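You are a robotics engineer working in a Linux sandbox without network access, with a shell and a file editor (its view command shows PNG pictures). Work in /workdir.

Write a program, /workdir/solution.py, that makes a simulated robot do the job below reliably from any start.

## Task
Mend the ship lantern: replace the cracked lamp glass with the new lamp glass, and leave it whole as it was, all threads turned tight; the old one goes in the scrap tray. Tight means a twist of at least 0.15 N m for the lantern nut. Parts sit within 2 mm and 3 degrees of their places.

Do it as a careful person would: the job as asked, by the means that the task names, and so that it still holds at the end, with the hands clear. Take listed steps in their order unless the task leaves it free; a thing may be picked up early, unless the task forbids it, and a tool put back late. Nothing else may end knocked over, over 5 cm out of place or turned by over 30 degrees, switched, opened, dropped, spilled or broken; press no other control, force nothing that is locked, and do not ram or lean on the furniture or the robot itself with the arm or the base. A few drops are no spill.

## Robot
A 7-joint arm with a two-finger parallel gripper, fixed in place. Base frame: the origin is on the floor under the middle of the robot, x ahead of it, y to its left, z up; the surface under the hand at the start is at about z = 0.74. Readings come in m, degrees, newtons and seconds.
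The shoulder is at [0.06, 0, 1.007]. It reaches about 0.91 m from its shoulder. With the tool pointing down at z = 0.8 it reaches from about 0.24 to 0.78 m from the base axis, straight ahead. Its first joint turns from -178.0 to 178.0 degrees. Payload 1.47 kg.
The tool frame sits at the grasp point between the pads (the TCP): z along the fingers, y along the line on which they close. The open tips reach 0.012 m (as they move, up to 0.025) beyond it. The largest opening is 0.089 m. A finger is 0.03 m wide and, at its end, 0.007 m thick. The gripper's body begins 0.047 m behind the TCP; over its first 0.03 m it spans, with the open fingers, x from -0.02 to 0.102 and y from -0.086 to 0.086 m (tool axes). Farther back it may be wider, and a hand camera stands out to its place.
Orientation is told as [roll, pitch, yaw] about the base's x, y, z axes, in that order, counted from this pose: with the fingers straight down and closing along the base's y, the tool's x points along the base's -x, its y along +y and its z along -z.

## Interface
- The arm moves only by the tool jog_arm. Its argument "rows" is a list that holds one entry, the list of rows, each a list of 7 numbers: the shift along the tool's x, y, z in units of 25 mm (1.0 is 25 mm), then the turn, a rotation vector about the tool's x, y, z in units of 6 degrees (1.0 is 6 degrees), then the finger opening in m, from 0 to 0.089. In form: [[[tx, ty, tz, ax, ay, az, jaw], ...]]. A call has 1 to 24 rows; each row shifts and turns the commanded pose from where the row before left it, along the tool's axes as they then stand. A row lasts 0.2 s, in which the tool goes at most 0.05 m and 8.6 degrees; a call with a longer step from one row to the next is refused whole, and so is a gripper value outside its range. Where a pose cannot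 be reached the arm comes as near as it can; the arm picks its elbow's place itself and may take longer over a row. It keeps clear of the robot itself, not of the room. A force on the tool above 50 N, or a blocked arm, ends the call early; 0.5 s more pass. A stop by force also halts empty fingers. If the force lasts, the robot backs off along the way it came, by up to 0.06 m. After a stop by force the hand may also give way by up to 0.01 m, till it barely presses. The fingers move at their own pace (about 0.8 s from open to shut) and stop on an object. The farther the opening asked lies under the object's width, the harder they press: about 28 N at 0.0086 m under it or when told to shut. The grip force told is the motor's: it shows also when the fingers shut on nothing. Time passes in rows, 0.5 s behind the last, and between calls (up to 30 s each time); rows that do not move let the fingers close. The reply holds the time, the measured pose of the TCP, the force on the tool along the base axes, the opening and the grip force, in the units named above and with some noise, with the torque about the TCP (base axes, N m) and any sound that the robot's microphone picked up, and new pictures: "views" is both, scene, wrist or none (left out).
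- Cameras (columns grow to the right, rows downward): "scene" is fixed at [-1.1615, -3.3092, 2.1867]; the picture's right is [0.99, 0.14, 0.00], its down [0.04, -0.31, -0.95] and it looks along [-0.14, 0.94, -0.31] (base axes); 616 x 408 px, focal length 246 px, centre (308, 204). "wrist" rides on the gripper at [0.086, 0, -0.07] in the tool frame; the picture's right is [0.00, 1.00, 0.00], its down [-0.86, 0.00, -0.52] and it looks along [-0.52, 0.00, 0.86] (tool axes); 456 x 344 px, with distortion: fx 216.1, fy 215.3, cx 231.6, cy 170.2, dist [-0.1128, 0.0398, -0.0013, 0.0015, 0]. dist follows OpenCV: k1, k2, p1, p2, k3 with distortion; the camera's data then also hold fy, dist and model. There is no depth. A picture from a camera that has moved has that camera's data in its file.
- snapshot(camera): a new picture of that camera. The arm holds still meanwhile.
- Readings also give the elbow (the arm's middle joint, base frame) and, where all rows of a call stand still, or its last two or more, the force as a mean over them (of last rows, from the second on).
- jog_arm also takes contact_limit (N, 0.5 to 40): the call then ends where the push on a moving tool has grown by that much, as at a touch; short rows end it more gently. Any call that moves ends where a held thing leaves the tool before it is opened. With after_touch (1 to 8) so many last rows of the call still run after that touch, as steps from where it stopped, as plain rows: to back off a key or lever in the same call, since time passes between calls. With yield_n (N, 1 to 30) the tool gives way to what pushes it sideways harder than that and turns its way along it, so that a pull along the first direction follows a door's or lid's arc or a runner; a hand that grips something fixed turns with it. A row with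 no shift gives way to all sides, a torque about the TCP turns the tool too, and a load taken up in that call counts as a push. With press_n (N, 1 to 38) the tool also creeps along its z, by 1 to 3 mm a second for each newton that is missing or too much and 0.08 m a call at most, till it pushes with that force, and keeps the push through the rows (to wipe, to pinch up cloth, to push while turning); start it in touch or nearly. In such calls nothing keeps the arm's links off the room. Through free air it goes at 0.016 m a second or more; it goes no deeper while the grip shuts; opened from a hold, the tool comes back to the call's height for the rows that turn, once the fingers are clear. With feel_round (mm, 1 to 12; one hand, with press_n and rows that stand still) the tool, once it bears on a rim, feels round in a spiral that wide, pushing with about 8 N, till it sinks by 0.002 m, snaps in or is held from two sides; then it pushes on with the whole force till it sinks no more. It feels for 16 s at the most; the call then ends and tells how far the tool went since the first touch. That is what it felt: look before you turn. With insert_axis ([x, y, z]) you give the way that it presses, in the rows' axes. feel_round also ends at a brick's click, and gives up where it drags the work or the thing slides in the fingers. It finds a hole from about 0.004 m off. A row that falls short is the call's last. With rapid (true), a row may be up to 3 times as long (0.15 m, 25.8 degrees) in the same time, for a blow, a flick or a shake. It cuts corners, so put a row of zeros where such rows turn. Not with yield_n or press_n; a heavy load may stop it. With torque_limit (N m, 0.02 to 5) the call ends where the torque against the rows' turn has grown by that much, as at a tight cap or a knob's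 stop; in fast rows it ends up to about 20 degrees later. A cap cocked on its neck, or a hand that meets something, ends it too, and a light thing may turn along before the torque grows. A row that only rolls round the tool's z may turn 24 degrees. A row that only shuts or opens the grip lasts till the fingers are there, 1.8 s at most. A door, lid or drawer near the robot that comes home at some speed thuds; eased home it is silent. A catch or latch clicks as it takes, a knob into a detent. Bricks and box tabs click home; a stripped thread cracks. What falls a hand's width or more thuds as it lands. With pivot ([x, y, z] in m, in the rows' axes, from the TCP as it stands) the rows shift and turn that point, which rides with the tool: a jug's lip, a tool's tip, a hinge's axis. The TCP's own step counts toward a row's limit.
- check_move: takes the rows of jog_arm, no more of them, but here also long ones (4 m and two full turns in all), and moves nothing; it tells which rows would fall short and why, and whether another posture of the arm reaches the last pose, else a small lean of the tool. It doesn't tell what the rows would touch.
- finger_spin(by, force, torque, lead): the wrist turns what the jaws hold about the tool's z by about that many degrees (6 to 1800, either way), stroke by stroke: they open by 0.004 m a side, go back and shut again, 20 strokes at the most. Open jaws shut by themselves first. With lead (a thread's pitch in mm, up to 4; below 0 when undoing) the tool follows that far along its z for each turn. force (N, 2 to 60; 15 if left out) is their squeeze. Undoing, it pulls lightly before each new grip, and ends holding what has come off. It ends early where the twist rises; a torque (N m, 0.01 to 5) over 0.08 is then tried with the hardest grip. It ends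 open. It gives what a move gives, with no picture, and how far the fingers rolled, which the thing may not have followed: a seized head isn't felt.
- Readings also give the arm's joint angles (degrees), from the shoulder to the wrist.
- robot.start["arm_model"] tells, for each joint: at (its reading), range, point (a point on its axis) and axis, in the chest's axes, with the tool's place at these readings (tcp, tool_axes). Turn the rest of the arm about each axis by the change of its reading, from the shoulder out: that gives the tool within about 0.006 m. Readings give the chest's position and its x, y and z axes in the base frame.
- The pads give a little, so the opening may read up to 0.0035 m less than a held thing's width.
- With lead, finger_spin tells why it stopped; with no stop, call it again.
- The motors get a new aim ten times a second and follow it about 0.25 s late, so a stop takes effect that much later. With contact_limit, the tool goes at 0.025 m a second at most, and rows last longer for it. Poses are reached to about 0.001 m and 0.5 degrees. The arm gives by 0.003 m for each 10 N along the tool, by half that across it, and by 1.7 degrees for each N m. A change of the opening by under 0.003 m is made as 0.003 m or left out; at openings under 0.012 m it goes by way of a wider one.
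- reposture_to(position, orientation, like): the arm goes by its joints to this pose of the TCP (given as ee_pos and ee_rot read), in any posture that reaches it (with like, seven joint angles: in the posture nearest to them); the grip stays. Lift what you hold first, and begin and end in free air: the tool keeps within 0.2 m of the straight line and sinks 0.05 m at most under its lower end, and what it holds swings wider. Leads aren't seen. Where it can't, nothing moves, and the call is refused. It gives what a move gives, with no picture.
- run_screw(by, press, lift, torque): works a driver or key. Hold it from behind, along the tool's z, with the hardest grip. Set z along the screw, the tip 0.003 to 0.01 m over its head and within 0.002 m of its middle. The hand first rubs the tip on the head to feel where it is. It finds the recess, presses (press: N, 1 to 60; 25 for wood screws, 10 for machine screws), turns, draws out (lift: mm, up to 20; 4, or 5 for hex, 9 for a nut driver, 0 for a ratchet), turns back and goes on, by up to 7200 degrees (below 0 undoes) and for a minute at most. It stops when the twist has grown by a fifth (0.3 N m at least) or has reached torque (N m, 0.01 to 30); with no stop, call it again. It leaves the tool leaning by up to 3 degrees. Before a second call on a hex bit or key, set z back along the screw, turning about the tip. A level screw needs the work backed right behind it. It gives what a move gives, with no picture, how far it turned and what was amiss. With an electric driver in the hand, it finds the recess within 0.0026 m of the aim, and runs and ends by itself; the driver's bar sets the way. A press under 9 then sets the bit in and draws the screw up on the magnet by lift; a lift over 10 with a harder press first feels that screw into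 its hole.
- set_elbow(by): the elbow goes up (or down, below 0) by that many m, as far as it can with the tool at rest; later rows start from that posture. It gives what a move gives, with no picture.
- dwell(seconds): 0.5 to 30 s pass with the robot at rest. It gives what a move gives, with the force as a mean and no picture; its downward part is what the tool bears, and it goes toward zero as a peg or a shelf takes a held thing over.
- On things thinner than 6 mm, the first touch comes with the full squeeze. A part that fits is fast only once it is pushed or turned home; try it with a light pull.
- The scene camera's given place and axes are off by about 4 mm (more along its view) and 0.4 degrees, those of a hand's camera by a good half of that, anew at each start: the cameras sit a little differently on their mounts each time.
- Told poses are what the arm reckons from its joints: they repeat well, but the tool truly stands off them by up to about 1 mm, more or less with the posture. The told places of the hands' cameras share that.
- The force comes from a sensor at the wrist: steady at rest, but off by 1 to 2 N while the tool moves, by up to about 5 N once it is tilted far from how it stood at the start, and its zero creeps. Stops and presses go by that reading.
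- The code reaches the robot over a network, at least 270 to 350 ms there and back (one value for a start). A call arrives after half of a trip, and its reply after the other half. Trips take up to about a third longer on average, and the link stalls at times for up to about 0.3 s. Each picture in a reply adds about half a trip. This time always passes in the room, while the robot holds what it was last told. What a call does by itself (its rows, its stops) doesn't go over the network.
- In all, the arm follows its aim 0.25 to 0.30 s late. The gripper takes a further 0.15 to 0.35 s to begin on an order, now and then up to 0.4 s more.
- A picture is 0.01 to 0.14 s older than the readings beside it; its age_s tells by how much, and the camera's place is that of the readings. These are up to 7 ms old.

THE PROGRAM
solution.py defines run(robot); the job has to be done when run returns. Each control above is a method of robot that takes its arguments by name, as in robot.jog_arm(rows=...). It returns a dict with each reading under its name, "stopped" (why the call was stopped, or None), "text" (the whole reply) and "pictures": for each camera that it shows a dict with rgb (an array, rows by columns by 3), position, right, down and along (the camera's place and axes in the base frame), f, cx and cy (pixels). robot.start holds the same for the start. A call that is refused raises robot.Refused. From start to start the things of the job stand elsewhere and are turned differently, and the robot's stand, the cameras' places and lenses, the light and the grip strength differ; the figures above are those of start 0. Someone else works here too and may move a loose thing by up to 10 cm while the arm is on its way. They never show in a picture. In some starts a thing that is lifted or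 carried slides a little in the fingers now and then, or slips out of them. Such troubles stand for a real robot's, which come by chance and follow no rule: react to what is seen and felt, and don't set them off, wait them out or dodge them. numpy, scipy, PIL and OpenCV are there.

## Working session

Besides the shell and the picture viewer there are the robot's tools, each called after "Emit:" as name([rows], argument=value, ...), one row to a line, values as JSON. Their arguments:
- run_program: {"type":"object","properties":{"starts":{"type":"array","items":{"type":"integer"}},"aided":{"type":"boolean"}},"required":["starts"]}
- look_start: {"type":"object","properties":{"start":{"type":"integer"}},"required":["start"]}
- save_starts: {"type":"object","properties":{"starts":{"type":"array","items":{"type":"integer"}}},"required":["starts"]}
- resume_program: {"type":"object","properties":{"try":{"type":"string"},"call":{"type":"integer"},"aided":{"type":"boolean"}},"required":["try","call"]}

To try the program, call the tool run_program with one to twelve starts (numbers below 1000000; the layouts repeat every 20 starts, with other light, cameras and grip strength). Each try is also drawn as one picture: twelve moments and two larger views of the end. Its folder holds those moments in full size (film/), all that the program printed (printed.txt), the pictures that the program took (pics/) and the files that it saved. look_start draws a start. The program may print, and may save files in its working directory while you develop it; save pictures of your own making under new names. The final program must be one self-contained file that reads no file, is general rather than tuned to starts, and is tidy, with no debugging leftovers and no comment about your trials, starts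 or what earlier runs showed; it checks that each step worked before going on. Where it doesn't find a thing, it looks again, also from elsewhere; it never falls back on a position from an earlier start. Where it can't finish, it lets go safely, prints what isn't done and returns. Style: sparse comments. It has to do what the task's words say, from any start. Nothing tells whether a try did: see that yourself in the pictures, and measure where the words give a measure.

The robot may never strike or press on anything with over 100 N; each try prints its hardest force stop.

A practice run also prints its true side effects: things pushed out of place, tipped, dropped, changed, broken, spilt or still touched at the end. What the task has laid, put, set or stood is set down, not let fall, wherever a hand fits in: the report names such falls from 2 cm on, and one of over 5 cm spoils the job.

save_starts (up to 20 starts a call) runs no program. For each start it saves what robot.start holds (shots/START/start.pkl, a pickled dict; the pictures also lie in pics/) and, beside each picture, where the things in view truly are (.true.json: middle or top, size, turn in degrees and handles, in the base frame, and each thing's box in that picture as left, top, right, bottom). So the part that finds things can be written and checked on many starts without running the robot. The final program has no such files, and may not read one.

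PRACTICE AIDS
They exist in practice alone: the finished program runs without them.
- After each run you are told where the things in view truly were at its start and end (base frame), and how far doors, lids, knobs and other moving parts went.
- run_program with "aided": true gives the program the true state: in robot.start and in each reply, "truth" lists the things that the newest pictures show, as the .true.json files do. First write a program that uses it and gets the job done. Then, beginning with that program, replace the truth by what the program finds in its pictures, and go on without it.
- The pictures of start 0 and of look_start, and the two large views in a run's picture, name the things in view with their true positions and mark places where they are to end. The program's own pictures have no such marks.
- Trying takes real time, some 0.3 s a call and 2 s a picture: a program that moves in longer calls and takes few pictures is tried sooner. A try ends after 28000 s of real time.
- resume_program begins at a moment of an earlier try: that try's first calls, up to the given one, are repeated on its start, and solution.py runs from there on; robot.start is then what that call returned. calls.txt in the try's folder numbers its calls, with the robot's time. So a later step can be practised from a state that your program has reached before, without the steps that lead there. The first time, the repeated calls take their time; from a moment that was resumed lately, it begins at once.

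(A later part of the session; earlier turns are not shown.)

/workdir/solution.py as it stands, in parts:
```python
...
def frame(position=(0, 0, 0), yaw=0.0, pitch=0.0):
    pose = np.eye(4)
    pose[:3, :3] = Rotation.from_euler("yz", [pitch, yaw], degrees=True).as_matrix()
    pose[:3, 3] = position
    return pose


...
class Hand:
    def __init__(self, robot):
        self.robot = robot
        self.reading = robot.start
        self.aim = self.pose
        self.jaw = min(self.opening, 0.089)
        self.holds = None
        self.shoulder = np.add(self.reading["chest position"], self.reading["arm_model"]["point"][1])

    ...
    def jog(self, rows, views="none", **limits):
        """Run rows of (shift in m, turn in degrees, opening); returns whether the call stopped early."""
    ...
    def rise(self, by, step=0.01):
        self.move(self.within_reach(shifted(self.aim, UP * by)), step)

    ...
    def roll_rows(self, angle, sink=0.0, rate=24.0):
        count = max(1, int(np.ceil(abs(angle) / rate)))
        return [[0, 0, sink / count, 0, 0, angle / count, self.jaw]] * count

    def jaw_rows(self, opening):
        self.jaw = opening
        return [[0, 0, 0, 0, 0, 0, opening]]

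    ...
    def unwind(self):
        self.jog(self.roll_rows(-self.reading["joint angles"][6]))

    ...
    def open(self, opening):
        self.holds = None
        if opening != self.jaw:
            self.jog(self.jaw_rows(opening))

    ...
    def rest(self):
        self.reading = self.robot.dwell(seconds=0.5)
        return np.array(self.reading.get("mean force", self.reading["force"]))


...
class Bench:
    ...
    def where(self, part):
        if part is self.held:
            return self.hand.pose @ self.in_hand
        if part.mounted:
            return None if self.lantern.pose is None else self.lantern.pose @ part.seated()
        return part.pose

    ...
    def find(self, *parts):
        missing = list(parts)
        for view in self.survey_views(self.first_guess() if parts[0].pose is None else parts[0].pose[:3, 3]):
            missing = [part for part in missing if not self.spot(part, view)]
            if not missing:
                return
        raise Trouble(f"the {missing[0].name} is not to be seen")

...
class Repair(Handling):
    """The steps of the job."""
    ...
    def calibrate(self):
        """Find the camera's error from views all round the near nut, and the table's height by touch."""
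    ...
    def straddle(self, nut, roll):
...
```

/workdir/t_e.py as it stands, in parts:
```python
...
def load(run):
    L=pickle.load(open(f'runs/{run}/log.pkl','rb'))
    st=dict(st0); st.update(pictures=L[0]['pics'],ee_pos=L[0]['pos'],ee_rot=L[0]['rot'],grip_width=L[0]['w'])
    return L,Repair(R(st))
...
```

View /workdir/my/a.png

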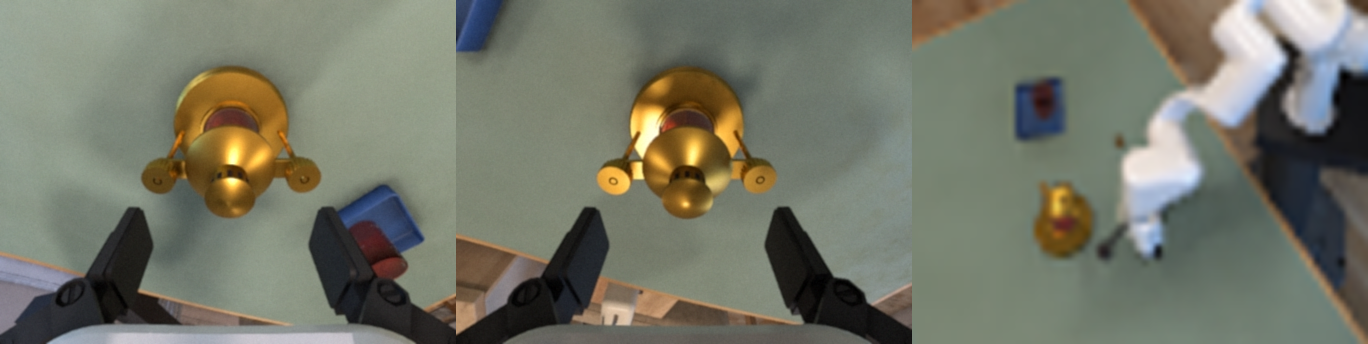

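Emit:
run_program(starts=[212,213,214,215,216,217,218,219,1003,1006,1011,1017])

```text
start 212: the program ran to its end; ended at 648 s after 261 calls; force stops 0; side effects: none; picture: runs/027_start212/film.png
truly, at the start (base frame, m): ship lantern middle [0.447, -0.551, 0.799], turned -127.0 degrees; new lamp glass middle [0.587, -0.349, 0.777], turned 77.0 degrees; lantern hood middle [0.447, -0.551, 0.86], turned -127.0 degrees; lantern nut middle [0.478, -0.509, 0.851], turned -127.0 degrees; lantern nut middle [0.415, -0.594, 0.851], turned -127.0 degrees; cracked lamp glass middle [0.447, -0.551, 0.801], turned -127.0 degrees; scrap tray top [0.269, -0.628, 0.744], turned -108.0 degrees; scrap tray middle [0.269, -0.628, 0.754], turned -108.0 degrees
truly, at the end (base frame, m): ship lantern middle [0.447, -0.551, 0.799], turned -126.0 degrees; new lamp glass middle [0.447, -0.552, 0.801], turned -20.0 degrees; lantern hood middle [0.446, -0.552, 0.86], turned -126.0 degrees; lantern nut middle [0.478, -0.509, 0.851], turned 76.0 degrees; lantern nut middle [0.415, -0.594, 0.851], turned 151.0 degrees; cracked lamp glass middle [0.265, -0.616, 0.781], turned -72.0 degrees; scrap tray top [0.269, -0.628, 0.744], turned -108.0 degrees; scrap tray middle [0.269, -0.628, 0.754], turned -108.0 degrees

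start 213: the program ran to its end; ended at 682 s after 267 calls; force stops 0; side effects: none; picture: runs/027_start213/film.png
truly, at the start (base frame, m): ship lantern middle [0.419, -0.533, 0.799], turned -147.0 degrees; new lamp glass middle [0.639, -0.32, 0.777], turned 24.0 degrees; lantern hood middle [0.419, -0.533, 0.86], turned -147.0 degrees; lantern nut middle [0.463, -0.504, 0.851], turned -147.0 degrees; lantern nut middle [0.375, -0.562, 0.851], turned -147.0 degrees; cracked lamp glass middle [0.419, -0.533, 0.801], turned -147.0 degrees; scrap tray top [0.315, -0.727, 0.744], turned -135.0 degrees
truly, at the end (base frame, m): ship lantern middle [0.419, -0.533, 0.799], turned -147.0 degrees; new lamp glass middle [0.419, -0.534, 0.801], turned 88.0 degrees; lantern hood middle [0.419, -0.534, 0.86], turned -147.0 degrees; lantern nut middle [0.463, -0.504, 0.851], turned 58.0 degrees; lantern nut middle [0.375, -0.562, 0.851], turned 114.0 degrees; cracked lamp glass middle [0.311, -0.716, 0.781], turned 110.0 degrees; scrap tray middle [0.315, -0.727, 0.754], turned -135.0 degrees

start 214: the program ran to its end; ended at 665 s after 270 calls; force stops 0; side effects: none; picture: runs/027_start214/film.png
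truly, at the start (base frame, m): ship lantern middle [0.431, -0.525, 0.799], turned -138.0 degrees; new lamp glass middle [0.608, -0.365, 0.777], turned 18.0 degrees; lantern hood middle [0.431, -0.525, 0.86], turned -138.0 degrees; lantern nut middle [0.47, -0.49, 0.851], turned -138.0 degrees; lantern nut middle [0.392, -0.561, 0.851], turned -138.0 degrees; cracked lamp glass middle [0.431, -0.525, 0.801], turned -138.0 degrees; scrap tray top [0.25, -0.675, 0.744], turned -159.0 degrees; scrap tray middle [0.25, -0.675, 0.754], turned -159.0 degrees
truly, at the end (base frame, m): ship lantern middle [0.431, -0.525, 0.799], turned -138.0 degrees; new lamp glass middle [0.431, -0.526, 0.801], turned -89.0 degrees; lantern hood middle [0.431, -0.526, 0.86], turned -138.0 degrees; lantern nut middle [0.471, -0.49, 0.851], turned 67.0 degrees; lantern nut middle [0.392, -0.561, 0.851], turned 128.0 degrees; cracked lamp glass middle [0.244, -0.664, 0.781], turned -75.0 degrees; scrap tray top [0.25, -0.675, 0.744], turned -159.0 degrees; scrap tray middle [0.25, -0.675, 0.754], turned -159.0 degrees

start 215: the program ran to its end; ended at 704 s after 286 calls; force stops 0; side effects: none; picture: runs/027_start215/film.png
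truly, at the start (base frame, m): ship lantern middle [0.445, -0.535, 0.799], turned -160.0 degrees; new lamp glass middle [0.623, -0.298, 0.777], turned 17.0 degrees; lantern hood middle [0.445, -0.535, 0.86], turned -160.0 degrees; cracked lamp glass middle [0.445, -0.535, 0.801], turned -160.0 degrees; scrap tray top [0.306, -0.734, 0.744], turned -131.0 degrees
truly, at the end (base frame, m): ship lantern middle [0.445, -0.536, 0.799], turned -159.0 degrees; new lamp glass middle [0.445, -0.536, 0.801], turned 68.0 degrees; lantern hood middle [0.445, -0.536, 0.86], turned -159.0 degrees; lantern nut middle [0.494, -0.516, 0.851], turned 30.0 degrees; lantern nut middle [0.395, -0.555, 0.851], turned 102.0 degrees; cracked lamp glass middle [0.304, -0.722, 0.781], turned 109.0 degrees; scrap tray top [0.306, -0.734, 0.744], turned -131.0 degrees; scrap tray middle [0.306, -0.734, 0.754], turned -131.0 degrees
it slipped out of the fingers; trying again

start 216: the program ran to its end; ended at 731 s after 298 calls; force stops 0; side effects: none; picture: runs/027_start216/film.png
truly, at the start (base frame, m): ship lantern middle [0.466, -0.528, 0.799], turned -151.0 degrees; new lamp glass middle [0.618, -0.4, 0.777], turned 67.0 degrees; lantern hood middle [0.466, -0.528, 0.86], turned -151.0 degrees; lantern nut middle [0.513, -0.503, 0.851], turned -151.0 degrees; lantern nut middle [0.42, -0.554, 0.851], turned -151.0 degrees; cracked lamp glass middle [0.466, -0.528, 0.801], turned -151.0 degrees; scrap tray top [0.316, -0.737, 0.744], turned -129.0 degrees
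truly, at the end (base frame, m): ship lantern middle [0.467, -0.528, 0.799], turned -150.0 degrees; new lamp glass middle [0.468, -0.528, 0.801], turned 127.0 degrees; lantern hood middle [0.468, -0.529, 0.86], turned -150.0 degrees; lantern nut middle [0.513, -0.502, 0.851], turned 54.0 degrees; lantern nut middle [0.421, -0.555, 0.851], turned 114.0 degrees; cracked lamp glass middle [0.314, -0.725, 0.781], turned 109.0 degrees; scrap tray top [0.316, -0.737, 0.744], turned -129.0 degrees; scrap tray middle [0.316, -0.737, 0.754], turned -129.0 degrees

start 217: the program ran to its end; ended at 673 s after 267 calls; force stops 0; side effects: none; picture: runs/027_start217/film.png
truly, at the start (base frame, m): ship lantern middle [0.48, -0.513, 0.799], turned -140.0 degrees; new lamp glass middle [0.636, -0.294, 0.777], turned 38.0 degrees; lantern hood middle [0.48, -0.513, 0.86], turned -140.0 degrees; lantern nut middle [0.521, -0.478, 0.851], turned -140.0 degrees; lantern nut middle [0.44, -0.547, 0.851], turned -140.0 degrees; cracked lamp glass middle [0.48, -0.513, 0.801], turned -140.0 degrees; scrap tray top [0.249, -0.667, 0.744], turned -172.0 degrees
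truly, at the end (base frame, m): ship lantern middle [0.481, -0.513, 0.799], turned -139.0 degrees; new lamp glass middle [0.48, -0.513, 0.801], turned -70.0 degrees; lantern hood middle [0.48, -0.513, 0.86], turned -139.0 degrees; lantern nut middle [0.521, -0.478, 0.851], turned 61.0 degrees; lantern nut middle [0.441, -0.548, 0.851], turned 123.0 degrees; cracked lamp glass middle [0.244, -0.656, 0.781], turned -74.0 degrees; scrap tray top [0.249, -0.667, 0.744], turned -172.0 degrees; scrap tray middle [0.249, -0.667, 0.754], turned -172.0 degrees

start 218: the program ran to its end; ended at 660 s after 266 calls; force stops 0; side effects: none; picture: runs/027_start218/film.png
truly, at the start (base frame, m): ship lantern middle [0.446, -0.545, 0.799], turned -150.0 degrees; new lamp glass middle [0.683, -0.341, 0.777], turned 50.0 degrees; lantern hood middle [0.446, -0.545, 0.86], turned -150.0 degrees; lantern nut middle [0.492, -0.519, 0.851], turned -150.0 degrees; lantern nut middle [0.4, -0.572, 0.851], turned -150.0 degrees; cracked lamp glass middle [0.446, -0.545, 0.801], turned -150.0 degrees; scrap tray top [0.225, -0.72, 0.744], turned -104.0 degrees
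truly, at the end (base frame, m): ship lantern middle [0.445, -0.545, 0.799], turned -150.0 degrees; new lamp glass middle [0.445, -0.546, 0.801], turned 117.0 degrees; lantern hood middle [0.445, -0.546, 0.86], turned -150.0 degrees; lantern nut middle [0.491, -0.519, 0.851], turned 55.0 degrees; lantern nut middle [0.399, -0.572, 0.851], turned 109.0 degrees; cracked lamp glass middle [0.22, -0.708, 0.781], turned 103.0 degrees; scrap tray top [0.225, -0.72, 0.744], turned -104.0 degrees; scrap tray middle [0.225, -0.72, 0.754], turned -104.0 degrees

start 219: the program ran to its end; ended at 661 s after 267 calls; force stops 0; side effects: none; picture: runs/027_start219/film.png
truly, at the start (base frame, m): ship lantern middle [0.428, -0.52, 0.799], turned -149.0 degrees; new lamp glass middle [0.596, -0.292, 0.777], turned 30.0 degrees; lantern hood middle [0.428, -0.52, 0.86], turned -149.0 degrees; lantern nut middle [0.473, -0.492, 0.851], turned -149.0 degrees; lantern nut middle [0.383, -0.547, 0.851], turned -149.0 degrees; cracked lamp glass middle [0.428, -0.52, 0.801], turned -149.0 degrees; scrap tray top [0.249, -0.66, 0.744], turned -118.0 degrees
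truly, at the end (base frame, m): ship lantern middle [0.428, -0.52, 0.799], turned -148.0 degrees; new lamp glass middle [0.429, -0.52, 0.801], turned 91.0 degrees; lantern hood middle [0.429, -0.52, 0.86], turned -148.0 degrees; lantern nut middle [0.473, -0.492, 0.851], turned 57.0 degrees; lantern nut middle [0.384, -0.548, 0.851], turned 117.0 degrees; cracked lamp glass middle [0.245, -0.647, 0.781], turned 106.0 degrees; scrap tray top [0.249, -0.66, 0.744], turned -118.0 degrees; scrap tray middle [0.249, -0.66, 0.754], turned -118.0 degrees

start 1003: the program ran to its end; ended at 680 s after 261 calls; force stops 0; side effects: none; picture: runs/027_start1003/film.png
truly, at the start (base frame, m): ship lantern middle [0.436, -0.564, 0.799], turned -113.0 degrees; new lamp glass middle [0.603, -0.371, 0.777], turned 43.0 degrees; lantern hood middle [0.436, -0.564, 0.86], turned -113.0 degrees; lantern nut middle [0.457, -0.515, 0.851], turned -113.0 degrees; lantern nut middle [0.415, -0.613, 0.851], turned -113.0 degrees; cracked lamp glass middle [0.436, -0.564, 0.801], turned -113.0 degrees; scrap tray top [0.27, -0.756, 0.744], turned -127.0 degrees
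truly, at the end (base frame, m): ship lantern middle [0.436, -0.564, 0.799], turned -113.0 degrees; new lamp glass middle [0.437, -0.564, 0.801], turned -24.0 degrees; lantern hood middle [0.437, -0.565, 0.86], turned -113.0 degrees; lantern nut middle [0.457, -0.515, 0.851], turned 127.0 degrees; lantern nut middle [0.416, -0.613, 0.851], turned -167.0 degrees; cracked lamp glass middle [0.267, -0.744, 0.781], turned -74.0 degrees; scrap tray top [0.27, -0.756, 0.744], turned -127.0 degrees; scrap tray middle [0.27, -0.756, 0.754], turned -127.0 degrees

start 1006: the program ran to its end; ended at 682 s after 271 calls; force stops 0; side effects: none; picture: runs/027_start1006/film.png
truly, at the start (base frame, m): ship lantern middle [0.469, -0.531, 0.799], turned -161.0 degrees; new lamp glass middle [0.655, -0.332, 0.777], turned 36.0 degrees; lantern hood middle [0.469, -0.531, 0.86], turned -161.0 degrees; lantern nut middle [0.519, -0.514, 0.851], turned -161.0 degrees; lantern nut middle [0.418, -0.548, 0.851], turned -161.0 degrees; cracked lamp glass middle [0.469, -0.531, 0.801], turned -161.0 degrees; scrap tray top [0.26, -0.625, 0.744], turned -117.0 degrees
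truly, at the end (base frame, m): ship lantern middle [0.469, -0.53, 0.799], turned -162.0 degrees; new lamp glass middle [0.468, -0.53, 0.801], turned 86.0 degrees; lantern hood middle [0.469, -0.529, 0.86], turned -162.0 degrees; lantern nut middle [0.519, -0.513, 0.851], turned 14.0 degrees; lantern nut middle [0.418, -0.546, 0.851], turned 102.0 degrees; cracked lamp glass middle [0.256, -0.612, 0.781], turned 108.0 degrees; scrap tray top [0.26, -0.625, 0.744], turned -117.0 degrees; scrap tray middle [0.26, -0.625, 0.754], turned -117.0 degrees

start 1011: the program ran to its end; ended at 714 s after 285 calls; force stops 0; side effects: none; picture: runs/027_start1011/film.png
truly, at the start (base frame, m): ship lantern middle [0.467, -0.536, 0.799], turned -147.0 degrees; new lamp glass middle [0.628, -0.291, 0.777], turned 33.0 degrees; lantern hood middle [0.467, -0.536, 0.86], turned -147.0 degrees; lantern nut middle [0.511, -0.507, 0.851], turned -147.0 degrees; lantern nut middle [0.422, -0.565, 0.851], turned -147.0 degrees; cracked lamp glass middle [0.467, -0.536, 0.801], turned -147.0 degrees; scrap tray top [0.289, -0.717, 0.744], turned -142.0 degrees
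truly, at the end (base frame, m): ship lantern middle [0.467, -0.537, 0.799], turned -147.0 degrees; new lamp glass middle [0.466, -0.537, 0.801], turned 91.0 degrees; lantern hood middle [0.466, -0.537, 0.86], turned -147.0 degrees; lantern nut middle [0.511, -0.508, 0.851], turned 57.0 degrees; lantern nut middle [0.422, -0.565, 0.851], turned 114.0 degrees; cracked lamp glass middle [0.285, -0.704, 0.781], turned 108.0 degrees; scrap tray top [0.289, -0.717, 0.744], turned -142.0 degrees; scrap tray middle [0.289, -0.717, 0.754], turned -142.0 degrees
the new glass is not where it was; trying again

start 1017: the program ran to its end; ended at 697 s after 278 calls; force stops 0; side effects: none; picture: runs/027_start1017/film.png
truly, at the start (base frame, m): ship lantern middle [0.48, -0.513, 0.799], turned -140.0 degrees; new lamp glass middle [0.636, -0.294, 0.777], turned 38.0 degrees; lantern hood middle [0.48, -0.513, 0.86], turned -140.0 degrees; lantern nut middle [0.521, -0.478, 0.851], turned -140.0 degrees; lantern nut middle [0.44, -0.547, 0.851], turned -140.0 degrees; cracked lamp glass middle [0.48, -0.513, 0.801], turned -140.0 degrees; scrap tray top [0.249, -0.667, 0.744], turned -172.0 degrees
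truly, at the end (base frame, m): ship lantern middle [0.48, -0.513, 0.799], turned -140.0 degrees; new lamp glass middle [0.48, -0.513, 0.801], turned -72.0 degrees; lantern hood middle [0.48, -0.513, 0.86], turned -140.0 degrees; lantern nut middle [0.521, -0.479, 0.851], turned 65.0 degrees; lantern nut middle [0.44, -0.547, 0.851], turned 121.0 degrees; cracked lamp glass middle [0.244, -0.655, 0.781], turned -75.0 degrees; scrap tray top [0.249, -0.667, 0.744], turned -172.0 degrees; scrap tray middle [0.249, -0.667, 0.754], turned -172.0 degrees
```

```bash
cd /workdir; cp solution.py final.py; cat > strip.py <<'EOF'
import sys,glob,cv2,numpy as np
run=sys.argv[1]; fs=sorted(glob.glob(f'runs/{run}/pics/*_wrist.png')); a,b=int(sys.argv[2]),int(sys.argv[3])
ims=[]
for f in fs[a:b]:
    im=cv2.resize(cv2.imread(f),(228,172),interpolation=cv2.INTER_AREA); cv2.putText(im,f.split('/')[-1][:3],(3,14),0,0.5,(0,255,255),1); ims.append(im)
while len(ims)%8: ims.append(ims[0]*0)
cv2.imwrite(sys.argv[4],np.vstack([np.hstack(ims[i:i+8]) for i in range(0,len(ims),8)])); print(len(fs))
EOF
python3 strip.py 026_start209 0 80 my/a.png; python3 strip.py 027_start215 0 80 my/b.png; python3 strip.py 027_start1011 16 40 my/c.png
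```

```text
68
56
56
```

View /workdir/my/a.png

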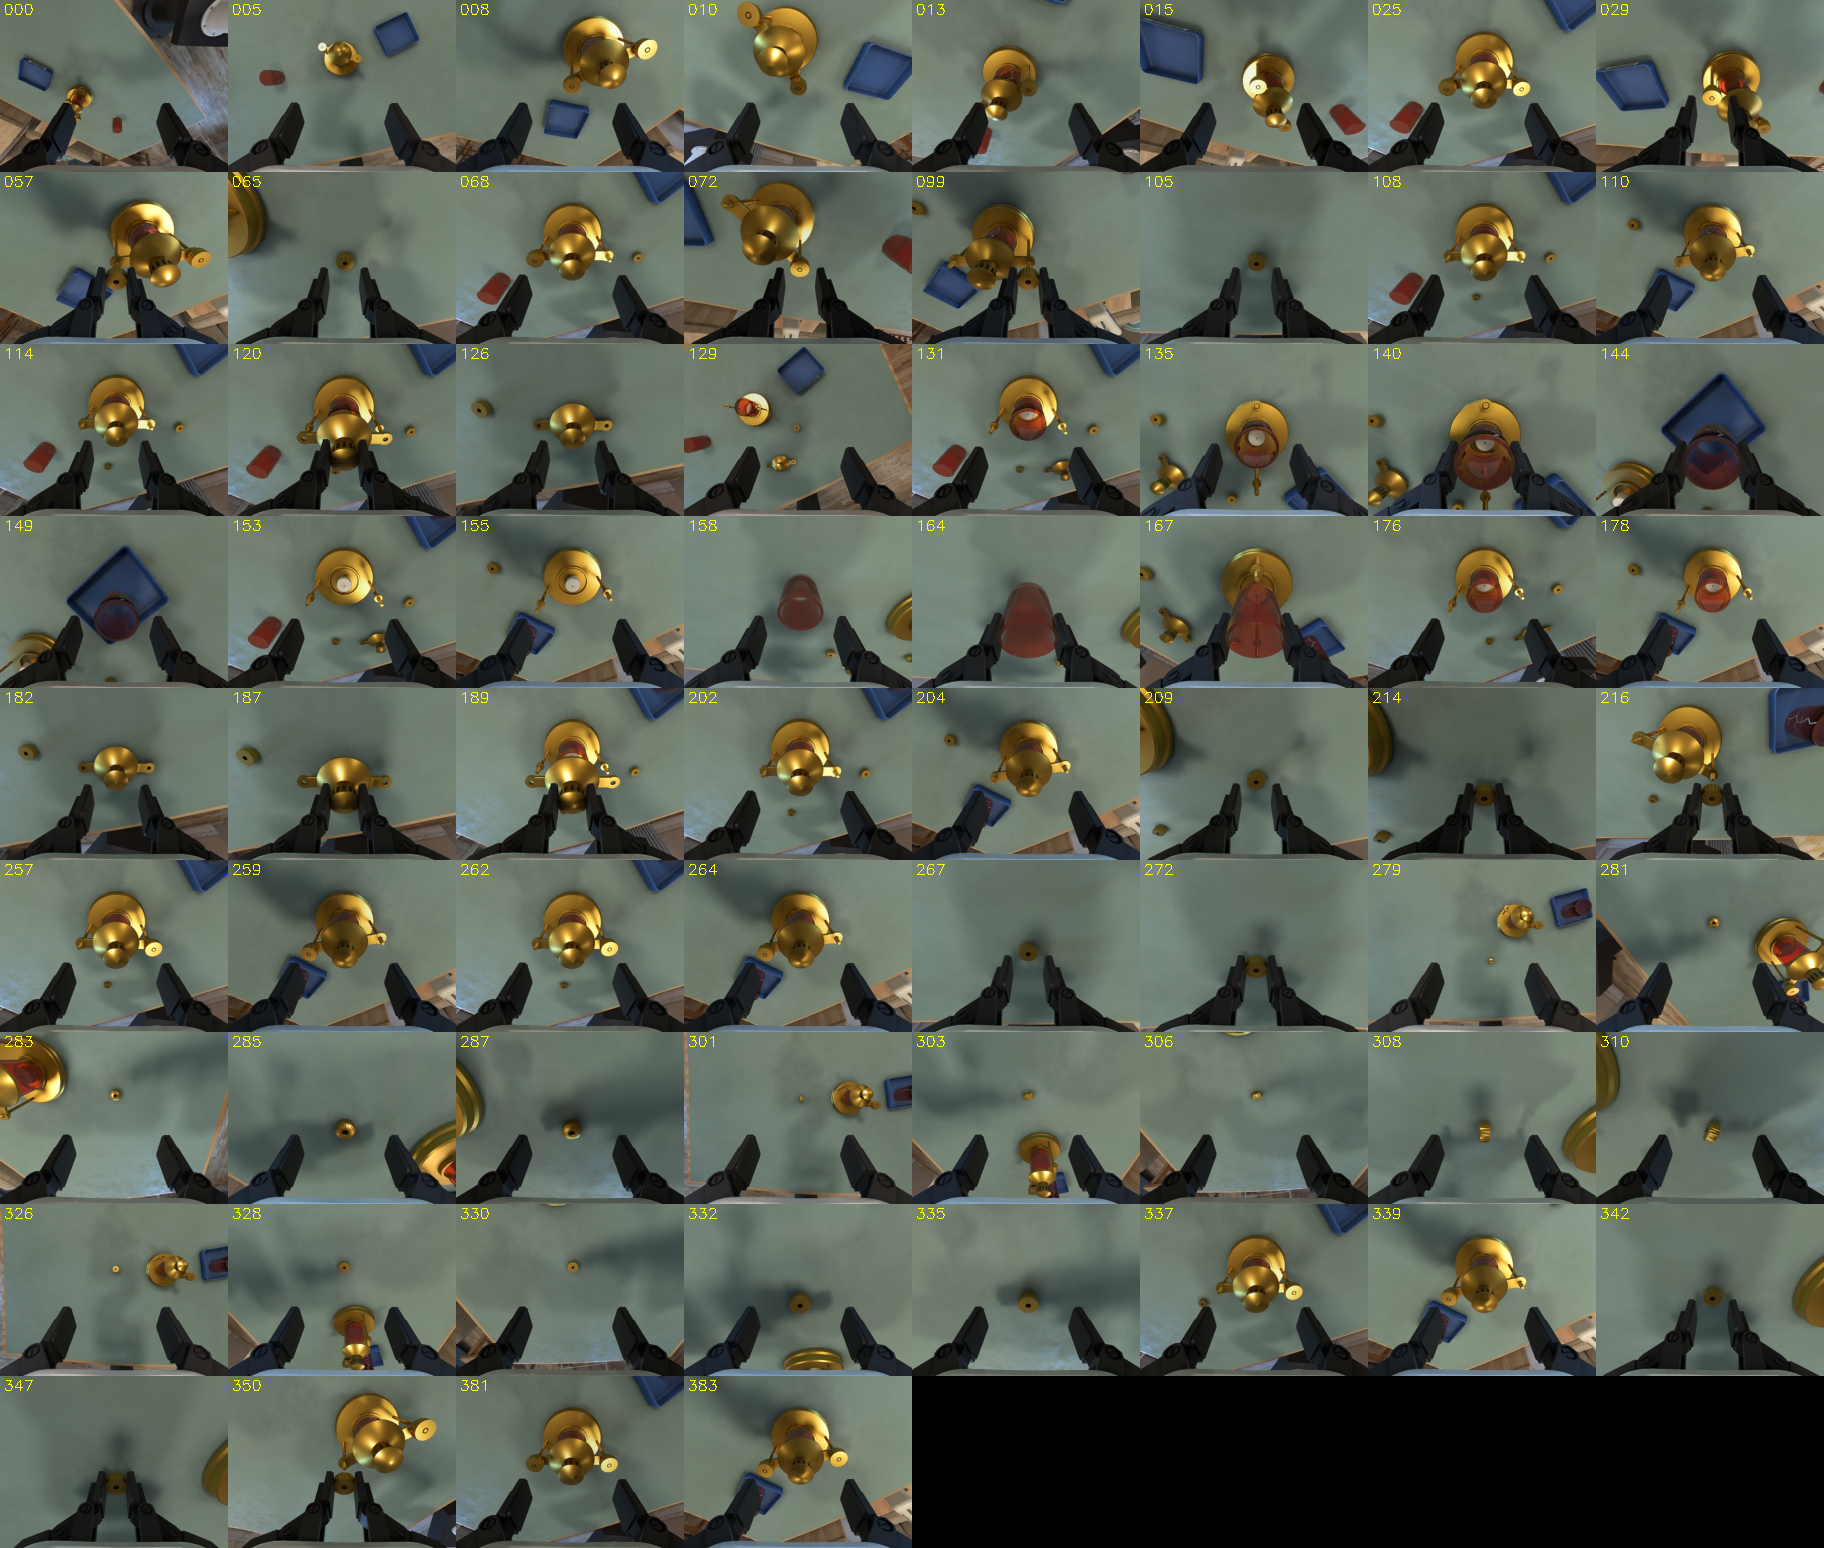

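View /workdir/my/b.png

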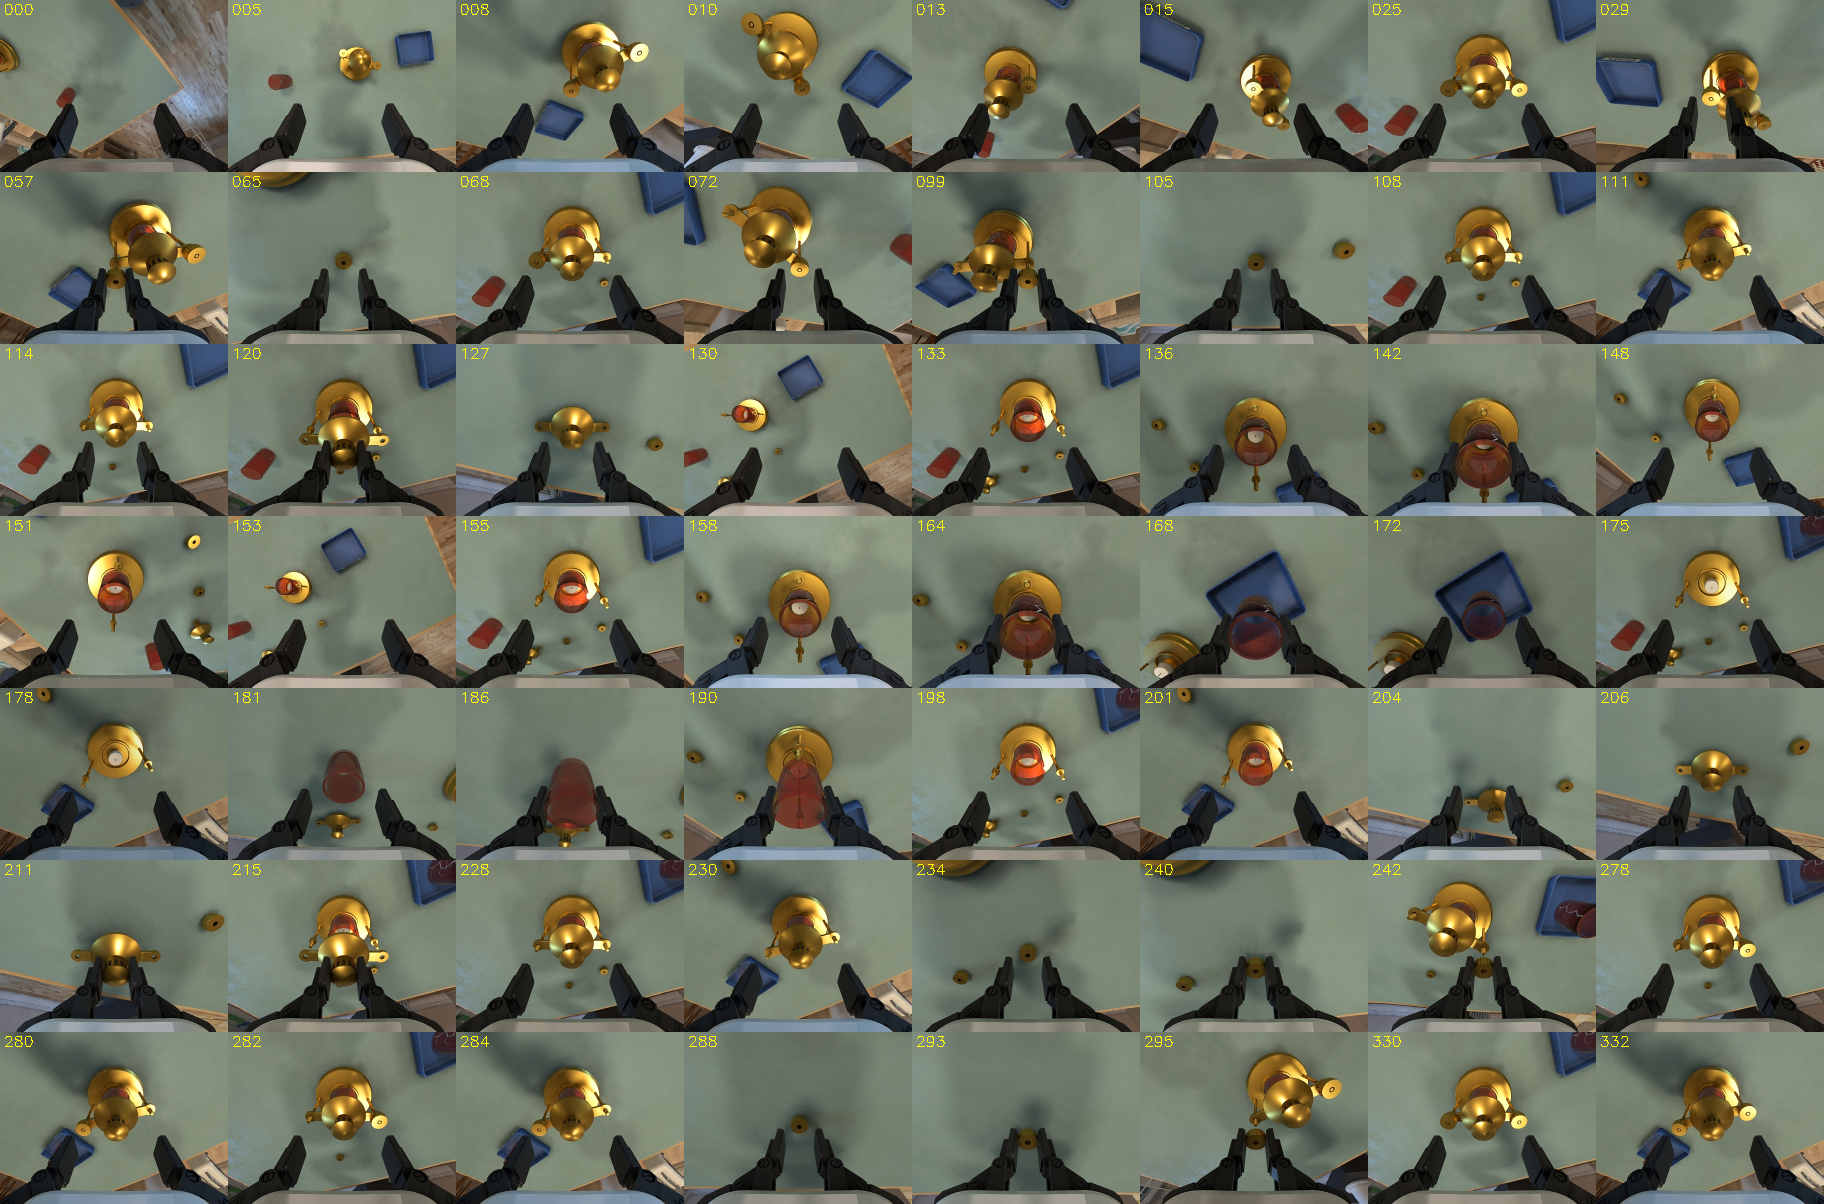

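View /workdir/my/c.png

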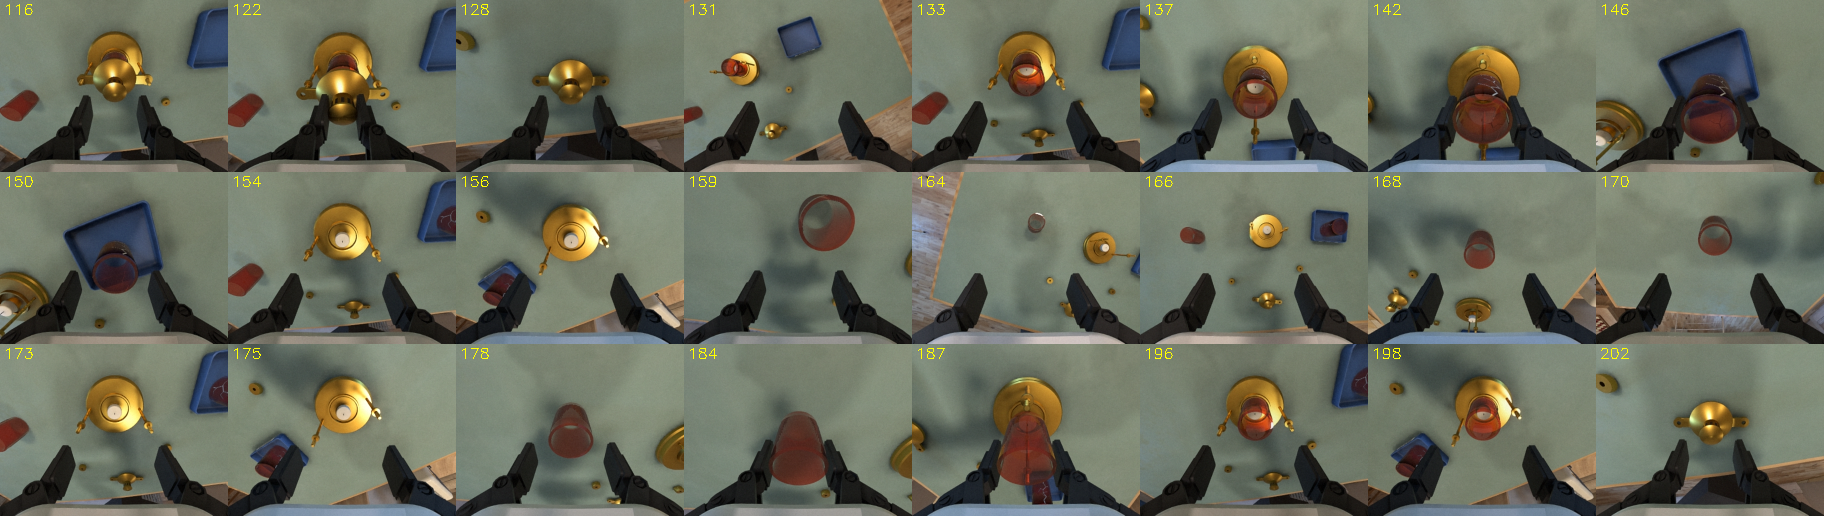

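```bash
cd /workdir && python3 - <<'EOF'
import pickle
s=pickle.load(open('shots/0/start.pkl','rb')); print(s['arm_model']['point'][1])
EOF
tail -1 runs/026_start209/calls.txt; tail -1 runs/027_start1017/calls.txt
cat final.py > solution.py; cat >> solution.py <<'EOF'


def run(robot):
    import pickle
    robot.jog_arm(rows=[[[0, 0, -1, 0, 0, 0, 0.089]] * 2], views="none")
    r = dict(robot.jog_arm(rows=[[[0] * 6 + [0.089]]], views="wrist"))
    r.setdefault("arm_model", {"point": [[0, 0, 0], [0.06, 0, 0]]})
    class P:
        start = r
        def __getattr__(s, n): return getattr(robot, n)
    job = Repair(P()); hand = job.hand
    hand.unwind(); job.find(job.lantern); job.tray.pose = frame((0, 1, 0.74)); job.new.pose = frame((0, 1.1, 0.74))
    job.spot_ = job.spot; job.spot = lambda p, v: p is job.lantern and job.spot_(p, v)
    job.nuts.sort(key=lambda nut: np.linalg.norm(job.where(nut)[:3, 3] - hand.shoulder))
    job.calibrate()
    for nut in job.nuts:
        job.straddle(nut, 40)
        zero = np.mean([(hand.rest(), hand.twist)[1] for _ in range(4)])
        hand.jog(hand.jaw_rows(0.0))
        out = [hand.twist - zero]
        for _ in range(22):
            hand.jog(hand.roll_rows(-2, 0, 1.0)); out.append(hand.twist - zero)
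        print('opening %.4f' % hand.opening, 'twist while undoing', np.round(out, 2).tolist())
        hand.open(nut.opening); hand.rise(0.04)
EOF
```

```text
[0.06, 0.0, 0.0]
334 848.4 s jog_arm
278 697.2 s jog_arm
```

```bash
cd /workdir && ls -la && diff final.py solution.py | head -100; cmp final.py runs/027_start212/solution.py && echo "final == validated"
```

```text
total 564
drwxr-xr-x  10 agent agent  4096 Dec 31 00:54 .
drwxr-xr-x  22 root  root   4096 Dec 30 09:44 ..
-rw-r--r--   1 agent agent  3821 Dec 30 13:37 base.py
-rwxr-xr-x   1 agent agent   264 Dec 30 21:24 build.sh
-rw-r--r--   1 agent agent  1959 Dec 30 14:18 dims.py
-rw-r--r--   1 agent agent  4212 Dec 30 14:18 dims2.py
-rw-r--r--   1 agent agent   462 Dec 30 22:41 drift.py
-rw-r--r--   1 agent agent   582 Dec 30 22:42 fin.py
-rw-r--r--   1 agent agent 70838 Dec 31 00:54 final.py
-rw-r--r--   1 agent agent   569 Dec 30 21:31 lg.py
-rw-r--r--   1 agent agent 70838 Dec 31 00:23 lib.py
-rw-r--r--   1 agent agent 67131 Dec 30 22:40 libv2.py
-rw-r--r--   1 agent agent   742 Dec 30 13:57 mont.py
drwxr-xr-x   2 agent agent  4096 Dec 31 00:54 my
drwxr-xr-x   2 agent agent  4096 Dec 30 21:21 old
-rw-r--r--   1 agent agent  2148 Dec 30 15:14 ov.py
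drwxr-xr-x   2 agent agent  4096 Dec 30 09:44 pics
drwxr-xr-x 150 agent agent  4096 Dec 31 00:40 runs
-rw-r--r--   1 agent agent    18 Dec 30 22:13 sc_drop.py
-rw-r--r--   1 agent agent  2184 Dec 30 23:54 sc_near.py
-rw-r--r--   1 agent agent  2345 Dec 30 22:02 sc_tip.py
drwxr-xr-x  22 agent agent  4096 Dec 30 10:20 shots
-rw-r--r--   1 agent agent 71974 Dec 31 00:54 solution.py
-rw-r--r--   1 agent agent  6424 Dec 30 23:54 src_dev.py
-rw-r--r--   1 agent agent  8744 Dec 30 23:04 src_hand.py
-rw-r--r--   1 agent agent  2569 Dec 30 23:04 src_head.py
-rw-r--r--   1 agent agent  3957 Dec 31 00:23 src_shapes.py
-rw-r--r--   1 agent agent 41385 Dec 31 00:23 src_task.py
-rw-r--r--   1 agent agent 14183 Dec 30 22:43 src_vision.py
-rw-r--r--   1 agent agent   982 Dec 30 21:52 st.py
drwxr-xr-x   3 agent agent  4096 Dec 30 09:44 start0
-rw-r--r--   1 agent agent   463 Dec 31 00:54 strip.py
-rw-r--r--   1 agent agent  1376 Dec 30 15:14 t_c.py
-rw-r--r--   1 agent agent  1130 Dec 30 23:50 t_dr.py
-rw-r--r--   1 agent agent   744 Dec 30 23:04 t_drag.py
-rw-r--r--   1 agent agent  1719 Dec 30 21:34 t_e.py
-rw-r--r--   1 agent agent   831 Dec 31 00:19 t_e4.py
-rw-r--r--   1 agent agent   394 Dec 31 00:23 t_e5.py
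-rw-r--r--   1 agent agent   832 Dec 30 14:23 t_find.py
-rw-r--r--   1 agent agent  2464 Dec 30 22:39 t_g.py
-rw-r--r--   1 agent agent  1426 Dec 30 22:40 t_g2.py
-rw-r--r--   1 agent agent   584 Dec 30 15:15 t_h.py
-rw-r--r--   1 agent agent   525 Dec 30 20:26 t_m.py
-rw-r--r--   1 agent agent  1663 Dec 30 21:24 t_p.py
-rw-r--r--   1 agent agent  2452 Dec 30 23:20 t_push.py
-rw-r--r--   1 agent agent   481 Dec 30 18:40 t_s.py
-rw-r--r--   1 agent agent  2126 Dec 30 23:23 t_side.py
-rw-r--r--   1 agent agent   953 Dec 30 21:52 t_spot.py
-rw-r--r--   1 agent agent   645 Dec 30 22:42 t_top.py
-rw-r--r--   1 agent agent  1241 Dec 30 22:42 t_top2.py
-rw-r--r--   1 agent agent  1157 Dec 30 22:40 t_tray.py
-rw-r--r--   1 agent agent   986 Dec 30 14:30 t_tray2.py
-rw-r--r--   1 agent agent   417 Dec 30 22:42 t_z.py
drwxr-xr-x   2 agent agent  4096 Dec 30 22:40 v2
drwxr-xr-x   2 agent agent  4096 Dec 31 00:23 v3
1478a1479,1502
> 
> 
> def run(robot):
>     import pickle
>     robot.jog_arm(rows=[[[0, 0, -1, 0, 0, 0, 0.089]] * 2], views="none")
>     r = dict(robot.jog_arm(rows=[[[0] * 6 + [0.089]]], views="wrist"))
>     r.setdefault("arm_model", {"point": [[0, 0, 0], [0.06, 0, 0]]})
>     class P:
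>         start = r
>         def __getattr__(s, n): return getattr(robot, n)
>     job = Repair(P()); hand = job.hand
>     hand.unwind(); job.find(job.lantern); job.tray.pose = frame((0, 1, 0.74)); job.new.pose = frame((0, 1.1, 0.74))
>     job.spot_ = job.spot; job.spot = lambda p, v: p is job.lantern and job.spot_(p, v)
>     job.nuts.sort(key=lambda nut: np.linalg.norm(job.where(nut)[:3, 3] - hand.shoulder))
>     job.calibrate()
>     for nut in job.nuts:
>         job.straddle(nut, 40)
>         zero = np.mean([(hand.rest(), hand.twist)[1] for _ in range(4)])
>         hand.jog(hand.jaw_rows(0.0))
>         out = [hand.twist - zero]
>         for _ in range(22):
>             hand.jog(hand.roll_rows(-2, 0, 1.0)); out.append(hand.twist - zero)
>         print('opening %.4f' % hand.opening, 'twist while undoing', np.round(out, 2).tolist())
>         hand.open(nut.opening); hand.rise(0.04)
final == validated
```

Emit:
resume_program(try="026_start209", call=334)

```text
start 209: the program ran to its end; ended at 988 s after 92 calls; force stops 0; side effects: none; picture: runs/028_start209/film.png
truly, at the start (base frame, m): ship lantern middle [0.423, -0.567, 0.799], turned -167.0 degrees; new lamp glass middle [0.606, -0.371, 0.777], turned 50.0 degrees; lantern hood middle [0.423, -0.567, 0.86], turned -167.0 degrees; lantern nut middle [0.475, -0.555, 0.851], turned -167.0 degrees; lantern nut middle [0.371, -0.579, 0.851], turned -167.0 degrees; cracked lamp glass middle [0.423, -0.567, 0.801], turned -167.0 degrees; scrap tray top [0.293, -0.761, 0.744], turned -122.0 degrees
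truly, at the end (base frame, m): ship lantern middle [0.423, -0.566, 0.799], turned -166.0 degrees; new lamp glass middle [0.422, -0.565, 0.801], turned 82.0 degrees; lantern hood middle [0.423, -0.566, 0.86], turned -166.0 degrees; lantern nut middle [0.474, -0.553, 0.851], turned -163.0 degrees; lantern nut middle [0.371, -0.579, 0.851], turned 99.0 degrees; cracked lamp glass middle [0.289, -0.747, 0.781], turned 115.0 degrees; scrap tray top [0.293, -0.761, 0.744], turned -122.0 degrees; scrap tray middle [0.293, -0.761, 0.754], turned -122.0 degrees
opening 0.0231 twist while undoing [-0.07, -0.2, -0.21, -0.16, -0.13, -0.16, -0.14, -0.12, -0.08, -0.07, -0.05, -0.04, 0.02, 0.07, 0.1, -0.12, -0.28, -0.22, -0.2, -0.19, -0.11, -0.11, -0.07]
opening 0.0231 twist while undoing [0.0, -0.11, -0.1, -0.08, -0.06, -0.02, -0.01, 0.05, 0.06, -0.02, -0.18, -0.18, -0.16, -0.14, -0.12, -0.12, -0.1, -0.08, -0.06, -0.04, -0.02, -0.02, -0.04]
```

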